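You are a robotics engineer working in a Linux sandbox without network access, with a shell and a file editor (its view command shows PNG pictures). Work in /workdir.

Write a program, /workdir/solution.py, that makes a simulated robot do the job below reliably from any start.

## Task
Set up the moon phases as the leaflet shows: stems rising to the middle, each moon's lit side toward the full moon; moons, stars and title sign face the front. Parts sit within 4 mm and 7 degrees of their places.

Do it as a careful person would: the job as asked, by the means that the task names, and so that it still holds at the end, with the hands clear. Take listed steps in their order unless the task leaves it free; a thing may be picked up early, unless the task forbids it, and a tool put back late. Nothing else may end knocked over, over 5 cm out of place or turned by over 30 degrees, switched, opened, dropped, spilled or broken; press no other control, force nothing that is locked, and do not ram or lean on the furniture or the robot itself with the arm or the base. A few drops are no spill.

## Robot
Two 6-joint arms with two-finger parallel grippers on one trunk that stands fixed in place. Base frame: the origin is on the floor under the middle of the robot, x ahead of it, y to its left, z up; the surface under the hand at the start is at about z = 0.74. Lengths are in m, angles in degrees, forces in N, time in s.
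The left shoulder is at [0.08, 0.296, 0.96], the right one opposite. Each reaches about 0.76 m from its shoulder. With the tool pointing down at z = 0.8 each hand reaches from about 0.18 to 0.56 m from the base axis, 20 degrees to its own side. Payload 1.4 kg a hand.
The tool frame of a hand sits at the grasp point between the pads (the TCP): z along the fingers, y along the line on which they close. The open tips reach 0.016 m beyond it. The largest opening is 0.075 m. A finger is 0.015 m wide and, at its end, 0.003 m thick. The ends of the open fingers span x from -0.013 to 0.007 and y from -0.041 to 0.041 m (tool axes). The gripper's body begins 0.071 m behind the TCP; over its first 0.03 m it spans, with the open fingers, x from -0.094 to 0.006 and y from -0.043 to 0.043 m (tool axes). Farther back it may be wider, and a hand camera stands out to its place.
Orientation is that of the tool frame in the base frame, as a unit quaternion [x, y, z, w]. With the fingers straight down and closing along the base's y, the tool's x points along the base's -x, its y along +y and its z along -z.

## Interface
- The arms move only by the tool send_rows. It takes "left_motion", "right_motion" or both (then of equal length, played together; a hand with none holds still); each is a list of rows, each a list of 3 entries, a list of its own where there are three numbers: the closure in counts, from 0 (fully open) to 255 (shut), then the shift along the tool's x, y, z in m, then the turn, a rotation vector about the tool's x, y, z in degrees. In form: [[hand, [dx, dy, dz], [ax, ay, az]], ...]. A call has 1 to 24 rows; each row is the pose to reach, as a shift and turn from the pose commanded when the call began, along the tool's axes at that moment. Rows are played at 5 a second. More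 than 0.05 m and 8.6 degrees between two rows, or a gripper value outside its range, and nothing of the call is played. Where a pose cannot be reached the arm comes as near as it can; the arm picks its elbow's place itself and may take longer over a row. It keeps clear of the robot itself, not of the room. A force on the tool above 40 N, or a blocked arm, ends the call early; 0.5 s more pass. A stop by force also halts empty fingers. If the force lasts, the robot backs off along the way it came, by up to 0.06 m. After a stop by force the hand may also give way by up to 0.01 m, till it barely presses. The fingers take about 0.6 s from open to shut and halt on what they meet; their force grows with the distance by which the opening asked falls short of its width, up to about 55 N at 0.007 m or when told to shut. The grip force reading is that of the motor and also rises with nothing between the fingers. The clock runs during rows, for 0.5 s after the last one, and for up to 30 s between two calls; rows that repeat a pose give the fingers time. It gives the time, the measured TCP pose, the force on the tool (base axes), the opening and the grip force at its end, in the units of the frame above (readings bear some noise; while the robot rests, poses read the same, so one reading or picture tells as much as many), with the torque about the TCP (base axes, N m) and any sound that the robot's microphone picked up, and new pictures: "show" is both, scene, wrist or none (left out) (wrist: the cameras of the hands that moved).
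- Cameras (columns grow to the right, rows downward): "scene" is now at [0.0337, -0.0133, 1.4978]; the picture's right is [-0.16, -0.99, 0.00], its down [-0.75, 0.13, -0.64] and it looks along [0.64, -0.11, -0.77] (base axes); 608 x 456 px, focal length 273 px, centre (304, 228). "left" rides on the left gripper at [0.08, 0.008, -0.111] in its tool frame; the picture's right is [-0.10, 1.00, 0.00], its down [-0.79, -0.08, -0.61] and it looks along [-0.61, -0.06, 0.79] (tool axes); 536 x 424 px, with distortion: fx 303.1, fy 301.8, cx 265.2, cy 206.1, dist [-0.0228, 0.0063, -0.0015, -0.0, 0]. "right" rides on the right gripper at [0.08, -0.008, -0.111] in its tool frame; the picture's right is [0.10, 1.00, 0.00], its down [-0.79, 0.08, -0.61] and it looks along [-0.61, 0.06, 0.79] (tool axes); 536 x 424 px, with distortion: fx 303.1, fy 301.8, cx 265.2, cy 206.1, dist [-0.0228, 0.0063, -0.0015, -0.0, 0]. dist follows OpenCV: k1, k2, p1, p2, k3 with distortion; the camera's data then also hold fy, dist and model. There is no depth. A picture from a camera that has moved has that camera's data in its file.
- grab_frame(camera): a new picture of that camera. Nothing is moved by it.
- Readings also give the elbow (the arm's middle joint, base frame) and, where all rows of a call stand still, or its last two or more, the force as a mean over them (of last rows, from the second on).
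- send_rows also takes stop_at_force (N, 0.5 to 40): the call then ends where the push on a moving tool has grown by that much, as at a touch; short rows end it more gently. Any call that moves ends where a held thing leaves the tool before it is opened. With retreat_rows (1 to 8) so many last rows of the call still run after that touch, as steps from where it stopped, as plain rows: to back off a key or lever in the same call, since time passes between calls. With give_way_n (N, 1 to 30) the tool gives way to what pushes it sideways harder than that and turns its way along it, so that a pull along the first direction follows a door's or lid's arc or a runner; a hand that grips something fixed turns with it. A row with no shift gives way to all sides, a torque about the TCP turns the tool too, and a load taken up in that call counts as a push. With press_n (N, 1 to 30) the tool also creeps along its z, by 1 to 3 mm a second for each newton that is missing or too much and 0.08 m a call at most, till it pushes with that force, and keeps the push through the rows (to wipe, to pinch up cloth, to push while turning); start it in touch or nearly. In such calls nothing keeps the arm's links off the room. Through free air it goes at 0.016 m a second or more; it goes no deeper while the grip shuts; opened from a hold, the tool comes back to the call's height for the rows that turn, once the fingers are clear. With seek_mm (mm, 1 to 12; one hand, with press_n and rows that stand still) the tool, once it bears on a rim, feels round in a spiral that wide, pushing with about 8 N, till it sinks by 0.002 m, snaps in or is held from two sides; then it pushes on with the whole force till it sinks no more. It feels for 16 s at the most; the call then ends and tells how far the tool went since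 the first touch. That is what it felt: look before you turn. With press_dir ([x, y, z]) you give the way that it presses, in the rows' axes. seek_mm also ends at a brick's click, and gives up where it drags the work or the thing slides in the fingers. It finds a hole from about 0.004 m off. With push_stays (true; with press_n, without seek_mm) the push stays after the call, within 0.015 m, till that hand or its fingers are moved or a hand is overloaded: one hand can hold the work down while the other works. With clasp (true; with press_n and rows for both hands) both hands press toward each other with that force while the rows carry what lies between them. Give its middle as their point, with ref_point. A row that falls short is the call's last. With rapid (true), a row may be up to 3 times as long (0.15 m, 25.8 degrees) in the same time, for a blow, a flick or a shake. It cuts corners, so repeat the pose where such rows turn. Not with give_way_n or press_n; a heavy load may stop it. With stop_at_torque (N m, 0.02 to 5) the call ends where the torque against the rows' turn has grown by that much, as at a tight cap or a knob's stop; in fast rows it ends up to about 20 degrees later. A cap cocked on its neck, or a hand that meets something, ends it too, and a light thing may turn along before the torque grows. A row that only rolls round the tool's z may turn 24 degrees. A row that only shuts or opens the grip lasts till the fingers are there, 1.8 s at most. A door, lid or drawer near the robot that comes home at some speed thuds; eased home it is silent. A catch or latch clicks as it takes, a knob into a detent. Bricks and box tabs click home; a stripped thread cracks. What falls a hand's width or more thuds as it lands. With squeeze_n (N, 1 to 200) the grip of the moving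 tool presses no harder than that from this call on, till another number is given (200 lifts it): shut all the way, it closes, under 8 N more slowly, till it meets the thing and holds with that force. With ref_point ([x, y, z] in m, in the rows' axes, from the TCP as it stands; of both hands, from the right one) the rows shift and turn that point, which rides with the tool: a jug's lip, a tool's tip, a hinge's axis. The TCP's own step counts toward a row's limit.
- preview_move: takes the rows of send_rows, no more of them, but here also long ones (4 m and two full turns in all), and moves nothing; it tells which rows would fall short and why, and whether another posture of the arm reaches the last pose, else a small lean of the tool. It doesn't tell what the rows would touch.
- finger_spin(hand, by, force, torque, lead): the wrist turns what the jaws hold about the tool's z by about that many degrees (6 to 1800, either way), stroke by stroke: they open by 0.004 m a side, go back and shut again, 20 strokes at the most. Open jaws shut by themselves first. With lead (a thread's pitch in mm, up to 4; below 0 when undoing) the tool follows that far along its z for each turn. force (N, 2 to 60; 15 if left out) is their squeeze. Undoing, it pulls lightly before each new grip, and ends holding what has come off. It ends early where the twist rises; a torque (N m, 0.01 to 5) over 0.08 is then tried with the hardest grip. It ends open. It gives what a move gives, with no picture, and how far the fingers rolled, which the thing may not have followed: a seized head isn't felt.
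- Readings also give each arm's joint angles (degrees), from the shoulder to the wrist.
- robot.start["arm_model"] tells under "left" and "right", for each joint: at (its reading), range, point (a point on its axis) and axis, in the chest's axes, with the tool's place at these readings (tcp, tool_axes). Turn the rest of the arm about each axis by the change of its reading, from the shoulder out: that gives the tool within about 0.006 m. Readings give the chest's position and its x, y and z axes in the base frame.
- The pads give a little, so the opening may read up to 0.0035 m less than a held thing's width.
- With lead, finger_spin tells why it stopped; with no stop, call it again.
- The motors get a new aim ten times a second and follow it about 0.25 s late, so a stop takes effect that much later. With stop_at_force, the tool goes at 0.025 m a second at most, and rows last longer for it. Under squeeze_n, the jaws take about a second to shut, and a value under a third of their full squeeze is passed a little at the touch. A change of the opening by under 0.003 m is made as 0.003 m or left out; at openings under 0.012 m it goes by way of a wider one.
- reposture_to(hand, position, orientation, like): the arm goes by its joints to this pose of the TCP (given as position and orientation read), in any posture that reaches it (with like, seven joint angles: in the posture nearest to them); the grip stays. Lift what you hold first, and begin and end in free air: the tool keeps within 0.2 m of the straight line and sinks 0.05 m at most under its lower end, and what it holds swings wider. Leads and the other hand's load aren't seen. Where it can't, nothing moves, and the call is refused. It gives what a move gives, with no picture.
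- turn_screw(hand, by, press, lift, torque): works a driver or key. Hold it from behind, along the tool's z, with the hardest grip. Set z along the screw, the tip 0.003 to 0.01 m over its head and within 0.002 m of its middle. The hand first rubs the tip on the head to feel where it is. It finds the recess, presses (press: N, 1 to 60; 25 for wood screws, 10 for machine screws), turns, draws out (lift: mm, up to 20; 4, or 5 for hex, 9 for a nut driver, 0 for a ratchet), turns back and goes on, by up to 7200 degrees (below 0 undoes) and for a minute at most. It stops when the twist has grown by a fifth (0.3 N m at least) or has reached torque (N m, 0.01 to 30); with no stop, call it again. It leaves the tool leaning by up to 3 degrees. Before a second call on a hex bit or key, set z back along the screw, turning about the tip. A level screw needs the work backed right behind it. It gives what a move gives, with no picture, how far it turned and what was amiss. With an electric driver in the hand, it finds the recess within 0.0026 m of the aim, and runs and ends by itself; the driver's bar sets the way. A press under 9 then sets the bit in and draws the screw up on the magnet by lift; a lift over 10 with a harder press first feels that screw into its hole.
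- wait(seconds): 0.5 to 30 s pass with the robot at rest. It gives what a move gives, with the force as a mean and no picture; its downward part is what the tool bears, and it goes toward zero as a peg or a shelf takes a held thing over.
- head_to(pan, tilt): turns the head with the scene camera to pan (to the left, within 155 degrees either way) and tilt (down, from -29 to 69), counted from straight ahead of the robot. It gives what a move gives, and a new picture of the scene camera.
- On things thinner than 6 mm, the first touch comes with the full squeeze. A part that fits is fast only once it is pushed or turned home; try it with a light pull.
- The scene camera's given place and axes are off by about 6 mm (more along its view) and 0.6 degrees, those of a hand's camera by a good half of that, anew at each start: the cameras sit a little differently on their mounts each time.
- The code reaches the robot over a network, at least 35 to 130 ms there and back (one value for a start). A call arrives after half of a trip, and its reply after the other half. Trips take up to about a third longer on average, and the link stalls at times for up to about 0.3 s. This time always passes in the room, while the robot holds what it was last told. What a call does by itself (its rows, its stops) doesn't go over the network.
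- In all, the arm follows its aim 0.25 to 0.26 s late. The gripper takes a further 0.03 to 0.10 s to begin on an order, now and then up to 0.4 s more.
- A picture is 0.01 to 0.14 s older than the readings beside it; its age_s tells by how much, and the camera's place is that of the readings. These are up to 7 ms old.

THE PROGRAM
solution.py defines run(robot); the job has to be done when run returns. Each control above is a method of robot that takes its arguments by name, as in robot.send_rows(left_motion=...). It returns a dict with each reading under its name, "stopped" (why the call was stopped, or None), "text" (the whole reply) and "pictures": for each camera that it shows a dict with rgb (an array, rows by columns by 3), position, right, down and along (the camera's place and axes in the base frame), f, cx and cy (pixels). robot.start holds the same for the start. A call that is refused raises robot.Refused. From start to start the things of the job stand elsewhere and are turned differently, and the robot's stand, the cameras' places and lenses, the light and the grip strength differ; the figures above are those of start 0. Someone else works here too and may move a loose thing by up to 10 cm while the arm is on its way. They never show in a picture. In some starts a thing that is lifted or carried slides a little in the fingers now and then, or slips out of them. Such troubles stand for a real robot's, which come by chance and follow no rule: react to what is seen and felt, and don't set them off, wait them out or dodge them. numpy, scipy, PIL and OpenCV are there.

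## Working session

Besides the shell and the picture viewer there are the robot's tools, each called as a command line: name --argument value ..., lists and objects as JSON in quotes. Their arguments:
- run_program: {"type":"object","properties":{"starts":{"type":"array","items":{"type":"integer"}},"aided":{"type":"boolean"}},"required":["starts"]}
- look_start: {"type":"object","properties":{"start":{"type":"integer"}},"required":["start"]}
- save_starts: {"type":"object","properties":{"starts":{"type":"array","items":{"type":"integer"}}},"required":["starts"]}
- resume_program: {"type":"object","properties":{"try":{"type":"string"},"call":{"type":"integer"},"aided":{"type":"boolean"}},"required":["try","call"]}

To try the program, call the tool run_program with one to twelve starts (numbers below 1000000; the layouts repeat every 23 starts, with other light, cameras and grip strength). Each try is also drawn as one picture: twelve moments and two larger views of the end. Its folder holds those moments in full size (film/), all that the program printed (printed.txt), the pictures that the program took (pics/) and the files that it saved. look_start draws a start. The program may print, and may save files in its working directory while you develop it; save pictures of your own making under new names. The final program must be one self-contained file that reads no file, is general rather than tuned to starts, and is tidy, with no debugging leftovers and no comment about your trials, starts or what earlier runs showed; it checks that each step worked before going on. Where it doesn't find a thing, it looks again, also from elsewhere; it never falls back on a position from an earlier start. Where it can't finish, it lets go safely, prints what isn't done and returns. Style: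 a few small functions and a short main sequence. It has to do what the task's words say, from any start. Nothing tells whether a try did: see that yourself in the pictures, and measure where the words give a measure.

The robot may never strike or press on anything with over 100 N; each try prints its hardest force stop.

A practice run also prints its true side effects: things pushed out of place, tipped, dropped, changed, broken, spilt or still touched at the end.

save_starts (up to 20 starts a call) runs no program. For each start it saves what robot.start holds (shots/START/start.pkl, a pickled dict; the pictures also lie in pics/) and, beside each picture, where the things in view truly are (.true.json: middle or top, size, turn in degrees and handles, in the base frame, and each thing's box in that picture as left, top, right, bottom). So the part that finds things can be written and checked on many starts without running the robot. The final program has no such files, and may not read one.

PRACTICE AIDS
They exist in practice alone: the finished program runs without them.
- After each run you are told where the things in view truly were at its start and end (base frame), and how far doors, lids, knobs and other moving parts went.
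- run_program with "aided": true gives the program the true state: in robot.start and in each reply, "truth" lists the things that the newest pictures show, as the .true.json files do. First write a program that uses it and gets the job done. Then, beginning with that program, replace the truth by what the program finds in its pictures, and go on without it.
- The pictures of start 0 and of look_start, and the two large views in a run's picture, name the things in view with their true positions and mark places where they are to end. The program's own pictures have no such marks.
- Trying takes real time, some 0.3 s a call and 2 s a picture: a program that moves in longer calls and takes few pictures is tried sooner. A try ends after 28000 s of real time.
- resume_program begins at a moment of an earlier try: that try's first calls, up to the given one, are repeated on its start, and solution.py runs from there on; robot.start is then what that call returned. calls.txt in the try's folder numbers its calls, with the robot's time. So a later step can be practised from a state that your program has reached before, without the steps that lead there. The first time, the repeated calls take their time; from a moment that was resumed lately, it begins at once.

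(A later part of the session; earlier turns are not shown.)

View /workdir/v/a.png

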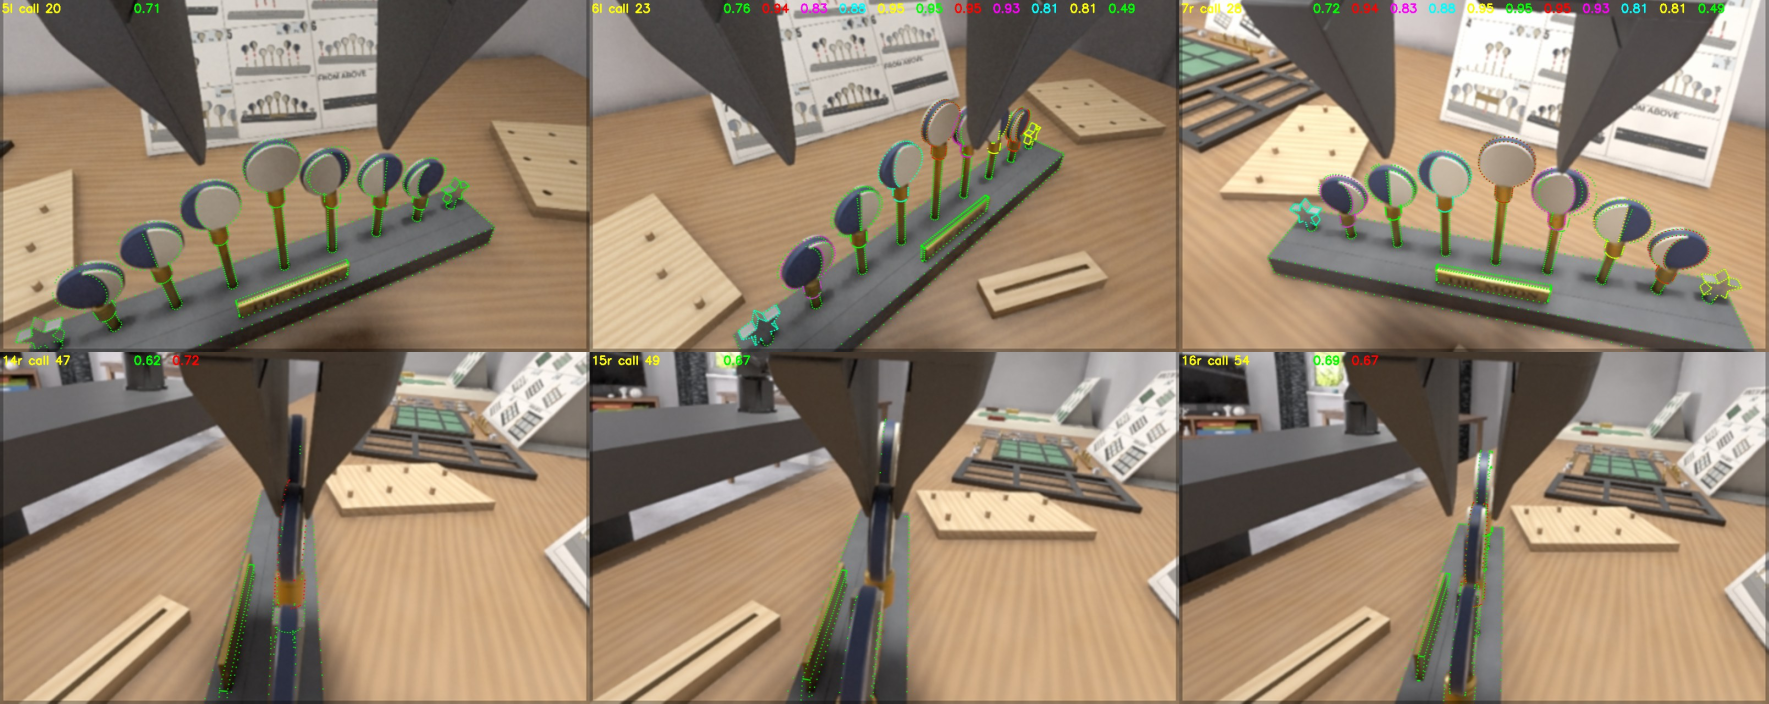

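```bash
cd /workdir && wc -l src/*.py && cat src/e_arm.py
```

```text
   209 src/a_geom.py
   254 src/b_vision.py
   212 src/c_things.py
    93 src/d_survey.py
    94 src/d_tmoons.py
   249 src/e_arm.py
   100 src/f_plan.py
    70 src/f_route.py
   334 src/g_steps.py
   287 src/h_loose.py
   193 src/i_job.py
  2095 total


# ---------------------------------------------------------------- one arm

class Arm:
    """An arm whose readings are corrected by what its camera sees.

    error holds six joint offsets and a shift that lead from the read pose to the true one.
    lag is how far the joints trail their aim.
    """

    def __init__(self, robot, kit, name):
        self.robot, self.kit, self.name, self.side = robot, kit, name, 1 if name == "left" else -1
        self.note(robot.start)
        self.aim, self.gap, self.lag, self.error = self.read, OPEN, np.zeros(6), np.zeros(9)
        self.usual, self.wood = np.zeros(9), None
        self.doubt = np.diag(np.r_[1, 1.5, 1.5, 2, 2, 2.5, 0.012, 0.012, 0.004] ** 2)
        self.mount = inv(self.read) @ Shot(robot.start["pictures"][name]).camera

    def note(self, reply):
        self.read = pose(Rotation.from_quat(reply[self.name + "_orientation"]), reply[self.name + "_position"])
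        self.opening = reply[self.name + "_finger_gap"]

    def corrected(self, error):
        return shift(*error[6:]) @ tool_pose(self.side, joints(self.side, self.read) + error[:6])

    @property
    def pose(self):
        return self.corrected(self.error)

    @property
    def held(self):
        return next((part for part in self.kit.parts if part.on is self), None)

    def obstacles(self):
        hull = np.vstack(finger_corners(self.other.opening) + [BODY_POINTS])
        return np.vstack([self.kit.cloud(self.held), put(self.other.pose, hull)])

    def room(self, T, gap, cloud, load=None):
        """Clearance of the hand at T, and of its arm from the other one, even if that draws back."""
        others = [(self.other.side, self.other.pose @ shift(z=-back)) for back in (0, 0.05)]
        return min(clearance(T, gap, cloud, load), min(arm_gap((self.side, T), other) for other in others) - 0.015)

    def learn(self, true_pose):
        """Kalman step that makes the corrected pose agree with the one that the camera gave."""
        self.doubt += np.diag(np.r_[[0.2] * 6, [0.002] * 3] ** 2)
        for _ in range(2):
            now = self.pose
            J = np.stack([between(now, self.corrected(self.error + step)) for step in np.eye(9) * 1e-4], 1) / 1e-4
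            gain = self.doubt @ J.T @ inv(J @ self.doubt @ J.T + np.eye(6) * 1e-10)
            self.error = self.error + gain @ between(now, true_pose)
        self.doubt -= gain @ J @ self.doubt

    def joints_for(self, T):
        return joints(self.side, shift(*-self.error[6:]) @ T) - self.error[:6] - self.lag

    def rows(self, aims):
        counts = int(round(255 * (1 - self.gap / OPEN)))
        steps = [between(self.aim, T) for T in aims]
        return {self.name + "_motion": [[counts, step[:3].tolist(), np.degrees(step[3:]).tolist()] for step in steps]}

    def can_play(self, aims):
        return "fall short" not in self.robot.preview_move(**self.rows(aims[::-(1 + len(aims) // 24)][::-1]))["text"]

    def play(self, aims, gap=None):
        """Sends a list of aims as rows. A stop or a pose out of reach is a setback."""
        self.gap = self.gap if gap is None else min(gap, OPEN)
        for first in range(0, len(aims), 20):
            try:
                reply = self.robot.send_rows(**self.rows(aims[first:first + 20]))
            except self.robot.Refused as refusal:
                raise Setback(f"{self.name} arm: {refusal}") from None
            self.note(reply)
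            self.aim = aims[first:first + 20][-1]
            trouble = reply["stopped"] or "out of reach" in reply["text"] and "a pose is out of reach"
            if self.held and (self.opening < 0.0015 or "left the tool" in reply["text"]):
                trouble = f"the {self.held.name} has slipped out"
                self.held.lose()
            if trouble:
                self.aim, self.lag = self.read, np.zeros(6)
                raise Setback(f"{self.name} arm: {trouble}")

    def ramp(self, q, step=0.035, twist=7):
        """Aims on the joints' straight way to each of the joint vectors q in turn."""
        aims, last = [], joints(self.side, self.aim)
        for goal in q:
            probes = [tool_pose(self.side, last + (goal - last) * k / 8) for k in range(9)]
            moves = np.array([between(a, b) for a, b in zip(probes, probes[1:])])
            count = 1 + int(8 * max(norm(moves[:, :3], axis=1).max() / step,
                                    np.degrees(norm(moves[:, 3:], axis=1).max()) / twist))
            aims += [tool_pose(self.side, last + (goal - last) * (k + 1) / count) for k in range(count)]
            last = goal
        return aims

    def glide(self, *path, step=0.012, gap=None):
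        """Short moves through the given poses."""
        aims = self.ramp([self.joints_for(T) for T in path], step, 5)
        self.play(aims + aims[-1:], gap)

    def sidle(self, goal):
        """A short move that ends with the unloaded joints turning the same way each time, so that their play is alike."""
        q = self.joints_for(goal)
        aims = self.ramp([q + SIDLE, q], 0.012, 5)
        self.play(aims + aims[-1:])

    def rest_here(self):
        """Takes the present lag as given, so that the next move starts from where the hand truly is."""
        self.lag = joints(self.side, self.read) - joints(self.side, self.aim)

    def relax(self):
        """Aims at where the hand is, so that it pushes no more."""
        self.lag = np.zeros(6)
        self.play(self.ramp([joints(self.side, self.read)], 0.008, 3))

    def settle(self, goal, tip, tolerance=0.0006):
        """Comes down onto a pose with every joint moving the same way each time, till the tip is there."""
        for trust in (1, 0.6, 0.5, 0.4, 0.4, 0.4):
            q, lag = self.joints_for(goal), self.lag
            rise = self.joints_for(shift(z=0.008) @ goal) - q
            back = rise + np.r_[0.6, 0.5 * np.sign(rise[1:4]), 0.9, 0.9]
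            self.play(self.ramp([q + back * share for share in (1, 1, 0.65, 0.35, 0.15, 0.05, 0, 0)]))
            self.rest_here()
            miss = put(self.pose, tip) - put(goal, tip)
            if norm(miss[:2]) < tolerance and abs(miss[2]) < 0.002:
                return
            self.lag = lag + trust * (self.lag - lag)

    def fingers(self, gap):
        self.play([self.aim] * 3, gap)

    def draw_up(self, height):
        """Lifts a held part straight out of its seat, easing it round so that it does not jam."""
        start, lead = self.pose, 0.0
        while self.pose[2, 3] < start[2, 3] + height:
            if lead > 0.035:
                raise Setback(f"the {self.held.name} is stuck")
            was, rock = self.pose[2, 3], 0.002 * (lead > 0.018)
            drift = (start - self.pose)[:2, 3] / 2
            self.play([shift(*drift * k / 4 + rock * np.array(way), 0.0015 * k) @ self.aim
                       for k, way in enumerate(((1, 1), (-1, 1), (-1, -1), (0, 0)), 1)])
            lead += 0.006 - (self.pose[2, 3] - was)
        self.rest_here()

    def retreat(self):
        """Stops pushing and draws back: upward with a load, else along the opened fingers."""
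        with suppress(Setback):
            self.relax()
            if self.held:
                self.draw_up(0.025)
            else:
                self.fingers(max(self.gap, self.opening + SPARE))
                self.glide(self.pose @ shift(z=-0.035))

    def way_room(self, way, gap, cloud, load):
        """How much more room than needed there is on a way through joint vectors; less is needed near its ends."""
        legs = [a + (b - a) * k for a, b in zip(way, way[1:]) for k in span(0, 1, 3 / (abs(b - a).max() + 3))]
        poses = [tool_pose(self.side, q) for q in legs]
        needed = [min(0.03, 0.004 + 0.25 * min(norm((T - end)[:3, 3]) for end in (poses[0], poses[-1]))) for T in poses]
        return min(self.room(T, gap, cloud, load) - need for T, need in zip(poses, needed))

    def way_to(self, goal, gap):
        """Aims for a longer way, with the shoulder raised as far as it takes to keep clear of everything."""
        self.lag, held = np.zeros(6), self.held
        cloud, load = self.obstacles(), held and put(held.local, held.points[::3])
        start, end = joints(self.side, self.pose), joints(self.side, goal)
        lifts, rise = sorted(itertools.product((0, 8, 16, 28, 42), repeat=2), key=sum), np.array([0, -1, 0, 0.7, 0, 0])
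        best, detours = (-1, None), np.random.default_rng(0).normal(0, 9, (2 * len(lifts), 2, 6))
        for (up, down), (out, back) in zip(lifts * 3, [(0, 0)] * len(lifts) + list(detours)):
            way = [start, *np.clip([start + out + up * rise, end + back + down * rise], WAY_LOW, JOINT_HIGH - 4), end]
            room = self.way_room(way, max(self.opening, gap or 0), cloud, load)
            if room > best[0]:
                aims = self.ramp([np.clip(self.joints_for(tool_pose(self.side, q)), JOINT_LOW, JOINT_HIGH) for q in way[1:]])
                if self.can_play(aims):
                    best = room, aims + aims[-1:]
                    chosen = way
            if best[0] >= -0.008 * np.any(out):
                break
        if -1 < best[0] < -0.002: print("   tight way", self.name, round(best[0], 3), self.why(chosen, max(self.opening, gap or 0), cloud, load))
        return best[1]

    def travel(self, *goals, gap=None):
        """Goes to the first of the goals to which there is a way."""
        for goal in goals:
            aims = self.way_to(goal, gap)
            if aims:
                return self.play(aims, gap)
        raise Blocked(f"the {self.name} arm finds no way")

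    def park(self):
        """Raises the hand out of the head camera's view and out of the other arm's way."""
        rest = np.array([22 * self.side, -15, 95, 80, 0, 0])
        if abs(joints(self.side, self.pose) - rest).max() > 6:
            self.travel(tool_pose(self.side, rest))

    def look(self):
        """A new picture, placed by the corrected pose."""
        reply = self.robot.grab_frame(camera=self.name)
        shot = Shot(reply["pictures"][self.name])
        shot.camera = self.pose @ self.mount
        return shot

    def view_of(self, part, frame, low=0.0):
        """Edge model, about a frame that rides with the part, of what hands and neighbours leave in view of it."""
        to_part, to_frame = inv(frame) @ part.pose, inv(frame)
        solids = [(to_frame @ p.pose, faces) for p in self.kit.parts if p.known for faces in p.cores]
        for arm in (self, self.other):
            sides = [arm.pose @ np.diag([1, sign, 1, 1]) @ shift(y=arm.opening / 2) for sign in (1, -1)]
            solids += [(to_frame @ T, faces) for T in sides for faces in FINGER_FACES] + [(to_frame @ arm.pose, BODY_FACES[0])]
        return lambda eye: unhidden(moved(to_part, part.edges(put(inv(to_part), eye), low)), eye, solids)

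    def find_fingers(self):
        """Corrects the camera's mount by the outline of the open fingers; tells whether it found them."""
        ends = [(ends + [0, self.opening / 2, 0]) * [1, sign, 1] for ends in FINGER_OUTLINE for sign in (1, -1)]
        outline = np.vstack([line(*pair, min(0.003, norm(pair[1] - pair[0]) / 4)) for pair in ends])
        seen, quality = search(self.look(), lambda eye: outline, self.pose, [0.005] * 3 + [0.35] * 3, 20,
                               zooms=span(0.91, 1.09, 0.03))
        if quality > 0.75:
            self.mount = inv(seen) @ self.pose @ self.mount
        return quality > 0.75

    def past_hands(self, shot):
        """A picture without what the hands and their loads cover."""
        for arm in (self, self.other):
            load = [put(arm.held.local, solid) for solid in arm.held.solids] if arm.held else []
            shot = shot.without(arm.pose, finger_corners(arm.opening) + BODY[:1] + load)
        return shot

    def past_parts(self, shot, *kept):
        """A picture without what the parts cover, but for those to be kept."""
        for part in self.kit.parts:
            if part.known and part not in kept:
                shot = shot.without(part.pose, part.solids)
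        return shot

    def locate(self, board, wide=False):
        """Takes a picture, fits a board in it and corrects the arm's pose, and the picture's, by it."""
        shot, model = self.look(), self.kit.model(board)
        middle = shift(*put(inv(board.pose), self.pose[:3, 3]))

        def about_hand(eye):
            return moved(inv(middle), model(put(middle, eye)))
        guess, spread = board.pose @ middle, [0.01, 0.01, 0.01, 2, 2, 3]
        seen, quality = search(self.past_hands(shot), about_hand, guess, spread, 70 if wide else 30, span(-4, 4, 2), (0.95, 1, 1.05))
        self.quality = quality
        if quality < 0.45:
            raise Setback(f"the {board.name} is not where it was")
        self.learn(guess @ inv(seen) @ self.pose)
        shot.camera = self.pose @ self.mount
        return shot
```

```bash
cd /workdir && cat src/g_steps.py
```

```text
# ---------------------------------------------------------------- taking and setting parts

def measure_standing(arm, part, views, loosely=False):
    """Refines the pose of a part that stands on a board, unless it is hidden; loosely, if it may not sit right."""
    board = part.on
    model = arm.view_of(part, part.pose, max(0.0, board.size[2] - part.local[2, 3] + 0.002))
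    if sum(len(model(view.eye(part.pose))) for view in views) >= 14:
        play = np.array(part.play) * ([1.5, 1.5, 6, 1.5, 1.5, 1] if loosely else 1)
        seen, quality = fit(views, model, part.pose, play, (7, 5, 3, 2, 2)[not loosely:])
        if quality < 0.4:
            raise Missing(part)
        part.local = inv(board.pose) @ seen


def look_at(arm, thing):
    view = arm.locate(thing.on or thing)
    if thing.on:
        measure_standing(arm, thing, [view])


def by_brass(shot, tone):
    """The picture with only those edges counting that lie next to brass."""
    return shot.changed(likely=cv2.dilate(colour_maps(shot, tone)[..., 1], np.ones((3, 3))))


def fit_held(arm, own, side, low):
    """The poses of a hand and of its load that fit this hand's picture and the other's, and the tallies of the fit."""
    part, stand, pads = arm.held, arm.kit.stand, arm.pose @ shift(z=0.006)
    to_part, to_stand, model = inv(pads) @ part.pose, inv(pads) @ stand.pose, arm.view_of(part, pads, low)
    terms = [(side, model, lambda x: pads @ nudge(x[:6]) @ nudge(x[6:])),
             (own, model, lambda x: pads @ nudge(x[6:])),
             (arm.past_hands(own.changed(likely=np.ones_like(own.likely))), arm.kit.model(stand),
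              lambda x: pads @ inv(nudge(x[:6])) @ to_stand)]
    x, tally = adjust(terms, [0.006, 0.006, 0.006, 1.5, 1.5, 1.5, 0.0015, 0.0007, 0.0015, 1, 2, 1], np.zeros(12))
    return pads @ nudge(x[:6]) @ shift(z=-0.006), shift(z=0.006) @ nudge(x[6:]) @ to_part, tally


def likeliest_slip(arm, views):
    """The pose in the hand that fits the pictures best, of all that a part gets by sliding and turning between the pads."""
    part, pads = arm.held, shift(z=0.006)
    slips = lattice(span(-0.012, 0.012, 0.0015), span(-0.033, 0.015, 0.0015), span(-45, 45, 2.5))
    along, model = part.local[:3, 2], arm.view_of(part, arm.pose)
    across = np.cross([0, 1, 0], along)
    moves = [pads @ turn("y", angle) @ shift(*a * across + b * along - pads[:3, 3]) for a, b, angle in slips]
    total = sum(votes(arm.past_parts(shot, part, part.stem), model(shot.eye(arm.pose)), arm.pose @ moves) for shot in views)
    return moves[(total - abs(slips) @ [200, 150, 0.2]).argmax()] @ part.local


def measure_held(arm, views, low=0.0, carried=False):
    """Refines the poses of a hand and of its load by the pictures of both hands; tells whether the other one sees the load."""
    part = arm.held
    pair = [by_brass(shot, board_tone(shot, arm.kit.stand)) for shot in views] if isinstance(part, Stem) else views
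    fits = [fit_held(arm, *pair, low)]
    if carried or share(fits[0][2][0]) < 0.6 and not low:
        part.local = likeliest_slip(arm, pair)
        fits.append(fit_held(arm, *pair, low))
    print("      merits", [(f[2][:2].ravel().round(), (f[2][:2] @ [1, -0.55]).sum().round()) for f in fits], between(fits[0][1], fits[-1][1])[:3] * 1000)
    true_pose, part.local, tally = fits[np.argmax([(f[2][:2] @ [1, -0.55]).sum() - 8 * k for k, f in enumerate(fits)])]
    arm.log(f"hand {share(tally).round(2)} {tally[0, 1]}", between(arm.pose, true_pose))
    arm.learn(true_pose)
    views[0].camera = arm.pose @ arm.mount
    return tally[0, 0] > 0.45 * tally[0, 1] - 3


def both_views(arm):
    return [each.locate(arm.kit.stand) for each in (arm, arm.other)]


def look_from(arm, spot, heading, tilt, distance=0.28, shunned=None):
    """Brings the hand's camera to see a spot from near a heading and tilt, and not along the shunned heading."""
    cloud, options = near(arm.obstacles(), shift(*spot), 0.6), []
    for yaw, lean in itertools.product(range(-80, 81, 10), range(-10, 51, 10)):
        R = hand(heading + yaw, lean)
        for extra, aside in itertools.product((0, 0.04, 0.08, 0.12), (-0.3, 0, 0.3)):
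            T = shift(*spot - put(R @ arm.mount, (distance + extra) * np.array([aside, -0.22, 0.975]))) @ R
            sight = np.degrees(np.arctan2(*(spot - (T @ arm.mount)[:3, 3])[1::-1]))
            along = 0 if shunned is None else max(0, 1 - abs(wrap(sight - shunned, 180)) / 25)
            options.append((-(wrap(sight - heading) / 60) ** 2 / 2 - abs(lean - tilt) / 200 - 2 * extra - abs(aside) / 2 - along, T))
    easy, best = ease(arm.side, np.array([T for _, T in options])), []
    for score, T in sorted([(s + min(e / 12, 1), T) for (s, T), e in zip(options, easy) if e > 4], key=lambda o: -o[0]):
        if len(best) < 6 or score > best[-1][0]:
            score -= 4 * max(0, 1 - arm.room(T, OPEN, cloud) / 0.03) + blindness(arm, T, spot, cloud)
            best = sorted(best + [(score, T)], key=lambda b: -b[0])[:6]
    arm.travel(*[T for _, T in best], gap=OPEN)


def bearing(arm, spot):
    return np.degrees(np.arctan2(spot[1] - 0.3 * arm.side, spot[0] - 0.06))


def watch(arm, spot, aside=0):
    """Brings this hand's camera to see a spot at about a right angle to the other hand's view."""
    sight = spot - (arm.other.pose @ arm.other.mount)[:3, 3]
    across = np.degrees(np.arctan2(sight[1], sight[0])) + 90
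    own = bearing(arm, spot)
    look_from(arm, spot, own + 0.8 * wrap(across - own, 180) + aside, 25, 0.22, yaw_of(arm.kit.stand.pose))


def standoff(arm, T, gap, least=0.04):
    """The nearest pose behind T that has room for the errors of a long move."""
    cloud = arm.kit.cloud()
    poses = [T @ shift(z=-back) for back in span(least, 0.1, 0.01)]
    poses = [P for P in poses if ease(arm.side, P) > 0] or poses[:1]
    return max(poses, key=lambda P: min(clearance(P, gap, cloud), 0.018))


def shut_on(arm, part, width, gap):
    arm.fingers(0)
    print("   opening", arm.opening)
    if not max(width - 0.0065, 0.001) < arm.opening < width + 0.004:
        arm.fingers(gap)
        raise Missing(part)
    arm.rest_here()


def grasp(arm, part, grip, width):
    """Brings the fingers round a standing part by sight, shuts them and checks that it is between them."""
    cloud = arm.kit.cloud(part, part.stem)
    gap = width + SPARE * (2 if clearance(part.pose @ grip, width + 2 * SPARE, cloud) > 0.003 else 1.25)
    arm.other.park()
    arm.travel(standoff(arm, part.pose @ grip, gap), gap=gap)
    look_at(arm, part)
    arm.glide(part.pose @ grip @ shift(z=-0.04), part.pose @ grip @ shift(z=-0.025))
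    for _ in range(4):
        arm.rest_here()
        look_at(arm, part)
        miss = between(arm.pose, part.pose @ grip)
        arm.log("grasp", miss)
        if abs(miss[1]) < 0.001 and norm(miss[:3]) < 0.003:
            break
        if norm(miss[:3]) < 0.01:
            arm.settle(part.pose @ grip, [0, 0, 0], 0.001)
        else:
            arm.glide(part.pose @ grip)
    shut_on(arm, part, width, gap)
    look_at(arm, part)
    offset = between(arm.pose, part.pose @ grip)
    arm.log("in hand", offset)
    part.on, part.local = arm, nudge(offset * [1, 0, 1, 0, 1, 0]) @ inv(grip)


def release(arm, part, width, watched=False):
    """Lets go of a part that sits in the stand, draws back and looks how it stands."""
    stand = arm.kit.stand
    local = inv(stand.pose) @ part.pose
    part.on, part.local = stand, upright(*part.place[:3, 3], yaw_of(local))
    if part.lean:
        arm.relax()
    arm.fingers(width + SPARE)
    arm.glide(arm.pose @ shift(z=-0.025), standoff(arm, arm.pose, arm.gap))
    measure_standing(arm, part, both_views(arm) if watched else [arm.locate(stand)], loosely=True)
    arm.log("stands", between(part.place, part.local))


def right_up(arm, part):
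    """A moon that is heavier on its lit side sags that way, so it is levered a little to its dark side."""
    if part.stem:
        seat, weight = upright(*put(arm.kit.stand.pose @ part.place, [0, 0, -0.004]), yaw_of(part.pose)), min(1 + part.terminator, 1)
        for out, lean in weight * np.array([(0.0035, 6), (0.001, 3)]):
            ways = [seat @ way @ inv(part.local) for way in (shift(-out) @ turn("y", -lean), shift(-out - lean / 2500))]
            arm.glide(max(ways, key=lambda T: min(ease(arm.side, T), 3)), step=0.002)


def entrance(kit, part, yaw):
    """The pose of a part that is about to enter its hole, or to slip over its stem."""
    T = kit.stand.pose @ part.place @ upright(0, 0, part.depth, yaw) @ turn("x", part.lean)
    if part.stem:
        T[:3, 3] = put(part.stem.pose, [0, 0, part.stem.length])
    return T


def align(arm, part, yaw, offset):
    """Brings the held part to a pose given from its entrance, by the sight of both hands; tells whether they see it."""
    for attempt in range(5):
        views = both_views(arm)
        if not measure_held(arm, views, carried=attempt == 0):
            print("SETBACK (unseen in align)")
            return False
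        if part.stem:
            measure_standing(arm, part.stem, views)
        goal = entrance(arm.kit, part, yaw) @ offset
        miss = between(goal, part.pose)
        arm.log("align", miss)
        if attempt and norm(miss[:2]) < 0.0009 and abs(miss[2]) < 0.0025 and norm(miss[3:]) < np.radians(1.5):
            break
        arm.settle(goal @ inv(part.local), part.local[:3, 3])
    return True


def sink(arm, part, mouth):
    """Lowers the held part in small steps, pushing only lightly; tells whether it went in."""
    lead = 0.0
    while True:
        sunk = mouth[2, 3] - part.pose[2, 3]
        arm.log(f"sink {lead:.4f}", between(mouth, part.pose))
        if sunk > part.depth - 0.002 or lead > (0.012 if sunk > 0.002 else 0.0065):
            return sunk > 0.6 * part.depth
        step = 0.004 if sunk > 0.002 else 0.0025
        drift = (mouth - part.pose)[:2, 3]
        if norm(drift) > 0.006:
            return False
        arm.play([shift(*drift * k / 4, -step * k / 2) @ arm.aim for k in (1, 2)])
        lead += step - (mouth[2, 3] - part.pose[2, 3] - sunk)


def plug_in(arm, part, yaw, attempt):
    """One try at getting a pin into its hole or a socket over its stem."""
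    aside = shift(*0.001 * np.array([(0, 0), (0, 0), (0, 0), (1, 0), (-1, 0), (0, 1), (0, -1)][attempt]))
    if not (align(arm, part, yaw, aside @ shift(z=0.003)) and sink(arm, part, entrance(arm.kit, part, yaw) @ aside)):
        return False
    seen = measure_held(arm, both_views(arm), 0 if part.stem else part.depth + 0.002)
    miss = between(entrance(arm.kit, part, yaw), part.pose)
    arm.log("seated", miss)
    return seen and norm(miss[:2]) < 0.0045 and miss[2] < -0.5 * part.depth


def slot_in(arm, sign, yaw, attempt):
    """One try at the slot: the end farther from the grip dips in first, then strokes along the slot work the rest in."""
    far = 1 if inv(sign.local)[0, 3] < 0 else -1

    def at(x, y, z, pitch):
        return turn("x", -sign.lean) @ shift(far * x / 1000, y / 1000, z / 1000) @ turn("y", far * pitch) @ turn("x", sign.lean)
    if not align(arm, sign, yaw, at(-1, 1.2, 5, 1)):
        return False
    mouth, to_tool = entrance(arm.kit, sign, yaw), inv(sign.local)
    for stroke in ((-1, 1.2, -3, 1), (16, 0, -3, 1), (10, -6, -5, 0), (-14, -4, -6, 0), (14, -4, -7, 0), (0, -4, -13, 0)):
        arm.glide(mouth @ at(*stroke) @ to_tool, step=0.003)
        arm.log("slot", between(mouth @ turn("x", -sign.lean), sign.pose))
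    seen = measure_held(arm, both_views(arm), 0.005)
    ends = put(inv(arm.kit.stand.pose @ sign.place) @ sign.pose, [(-0.05, 0, 0), (0.05, 0, 0)])
    print("   ends", ends.ravel() * 1000)
    return seen and abs(ends[:, 1]).max() < 0.003 and ends[:, 2].max() < sign.depth - 0.002


def insert(arm, part, yaw):
    mouth = entrance(arm.kit, part, yaw)
    arm.travel(mouth @ shift(z=0.02) @ inv(part.local))
    arm.locate(arm.kit.stand)
    for attempt in range(7):
        if attempt % 2 == 0:
            watch(arm.other, put(mouth, [0, 0, 0.005]), (0, -35, 35, 0)[attempt // 2])
        if (slot_in if part.lean else plug_in)(arm, part, yaw, attempt):
            return
        arm.draw_up(mouth[2, 3] + 0.012 - part.pose[2, 3])
    raise Setback(f"the {part.name} does not go in")


def pick(arms, part):
    arm, grip, width, yaw = plan_transfer(arms, part)
    print(part.name, arm.name, width, "tilt", round(lean_of(grip @ turn("y", 180))), grip[:3, 3], yaw, arms[0].merit)
    part.local = part.local @ turn("z", yaw)
    grasp(arm, part, grip, width)
    arm.glide(shift(z=0.035) @ arm.pose, step=0.006)


def place(arm, part):
    kit, width = arm.kit, arm.opening
    yaw = place_options(arm, part, inv(part.local), width, near(kit.cloud(part, part.stem), kit.stand.pose @ part.place))[1]
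    print("   place", yaw)
    insert(arm, part, yaw)
    right_up(arm, part)
    release(arm, part, width, watched=True)


def off_front(part):
    return wrap(yaw_of(part.place) - yaw_of(part.local), part.period) if part.period else 0


def off_place(part):
    return norm(put(part.local - part.place, [0, 0, part.middle])[:2])


def straight(part):
    return abs(off_front(part)) < 3.5 and (part.stem is None or off_place(part) < 0.0033)


def turn_held(arm, part, swing, end):
    """Turns a gripped part in its seat by about the swing, till its yaw is the end."""
    stand = arm.kit.stand
    seat = put(stand.pose @ part.place, [0, 0, -0.003])
    for _ in range(3):
        now = yaw_of(part.pose)
        swing += wrap(end - now - swing, part.period)
        arm.log(f"swing {swing:.1f}", between(stand.pose @ part.place, part.pose))
        if abs(swing) < 1:
            return
        arm.glide(*[upright(*seat, now + a) @ inv(part.local) for a in span(0, swing, 8)[1:]])
        arm.lag[[0, 4, 5]] = (joints(arm.side, arm.read) - joints(arm.side, arm.aim))[[0, 4, 5]]
        arm.locate(stand)
        swing = 0


def twist(arms, part):
    """Turns a part in its seat, in as many strokes as it takes, till it faces the front and stands upright."""
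    for _ in range(6):
        if straight(part):
            return
        angle = off_front(part)
        arm, grip, width, swing = plan_twist(arms, part, angle)
        print(" twist", part.name, arm.name, width, "tilt", round(lean_of(grip @ turn("y", 180))), grip[:3, 3], angle, swing, arms[0].merit)
        end = yaw_of(part.pose) + swing
        grasp(arm, part, grip, width)
        try:
            turn_held(arm, part, swing, end)
            right_up(arm, part)
        finally:
            release(arm, part, width)
    raise Setback(f"the {part.name} does not turn to the front")


def slide(arm, grip, route):
    """Slides the stand along a route with part of its weight taken up, leading it by as much as it trails."""
    stand, lead = arm.kit.stand, np.zeros(3)

    def short_of(T):
        return np.r_[(T - stand.pose)[:2, 3], wrap(yaw_of(T) - yaw_of(stand.pose))]
    grasp(arm, stand, grip, stand.size[1])
    try:
        for T in route[:-1:2] + route[-1:] * 4:
            if T is route[-1] and (abs(short_of(T)) < [0.005, 0.005, 2]).all():
                break
            x, y, yaw = np.clip(lead + 0.5 * short_of(T), [-0.045, -0.045, -10], [0.045, 0.045, 10])
            arm.glide(shift(x, y, 0.031) @ T @ turn("z", yaw) @ inv(stand.local))
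            print("   slide", short_of(T) * [1000, 1000, 1], lead * [1000, 1000, 1])
            lead = np.clip(lead + 0.6 * short_of(T), [-0.035, -0.035, -8], [0.035, 0.035, 8])
            if (abs(short_of(T)) > [0.04, 0.04, 15]).any():
                raise Setback("the stand does not follow")
    finally:
        stand.on, stand.local = None, level(stand.pose)
        arm.relax()
        arm.fingers(OPEN)
        arm.glide(arm.pose @ shift(z=-0.05))
```

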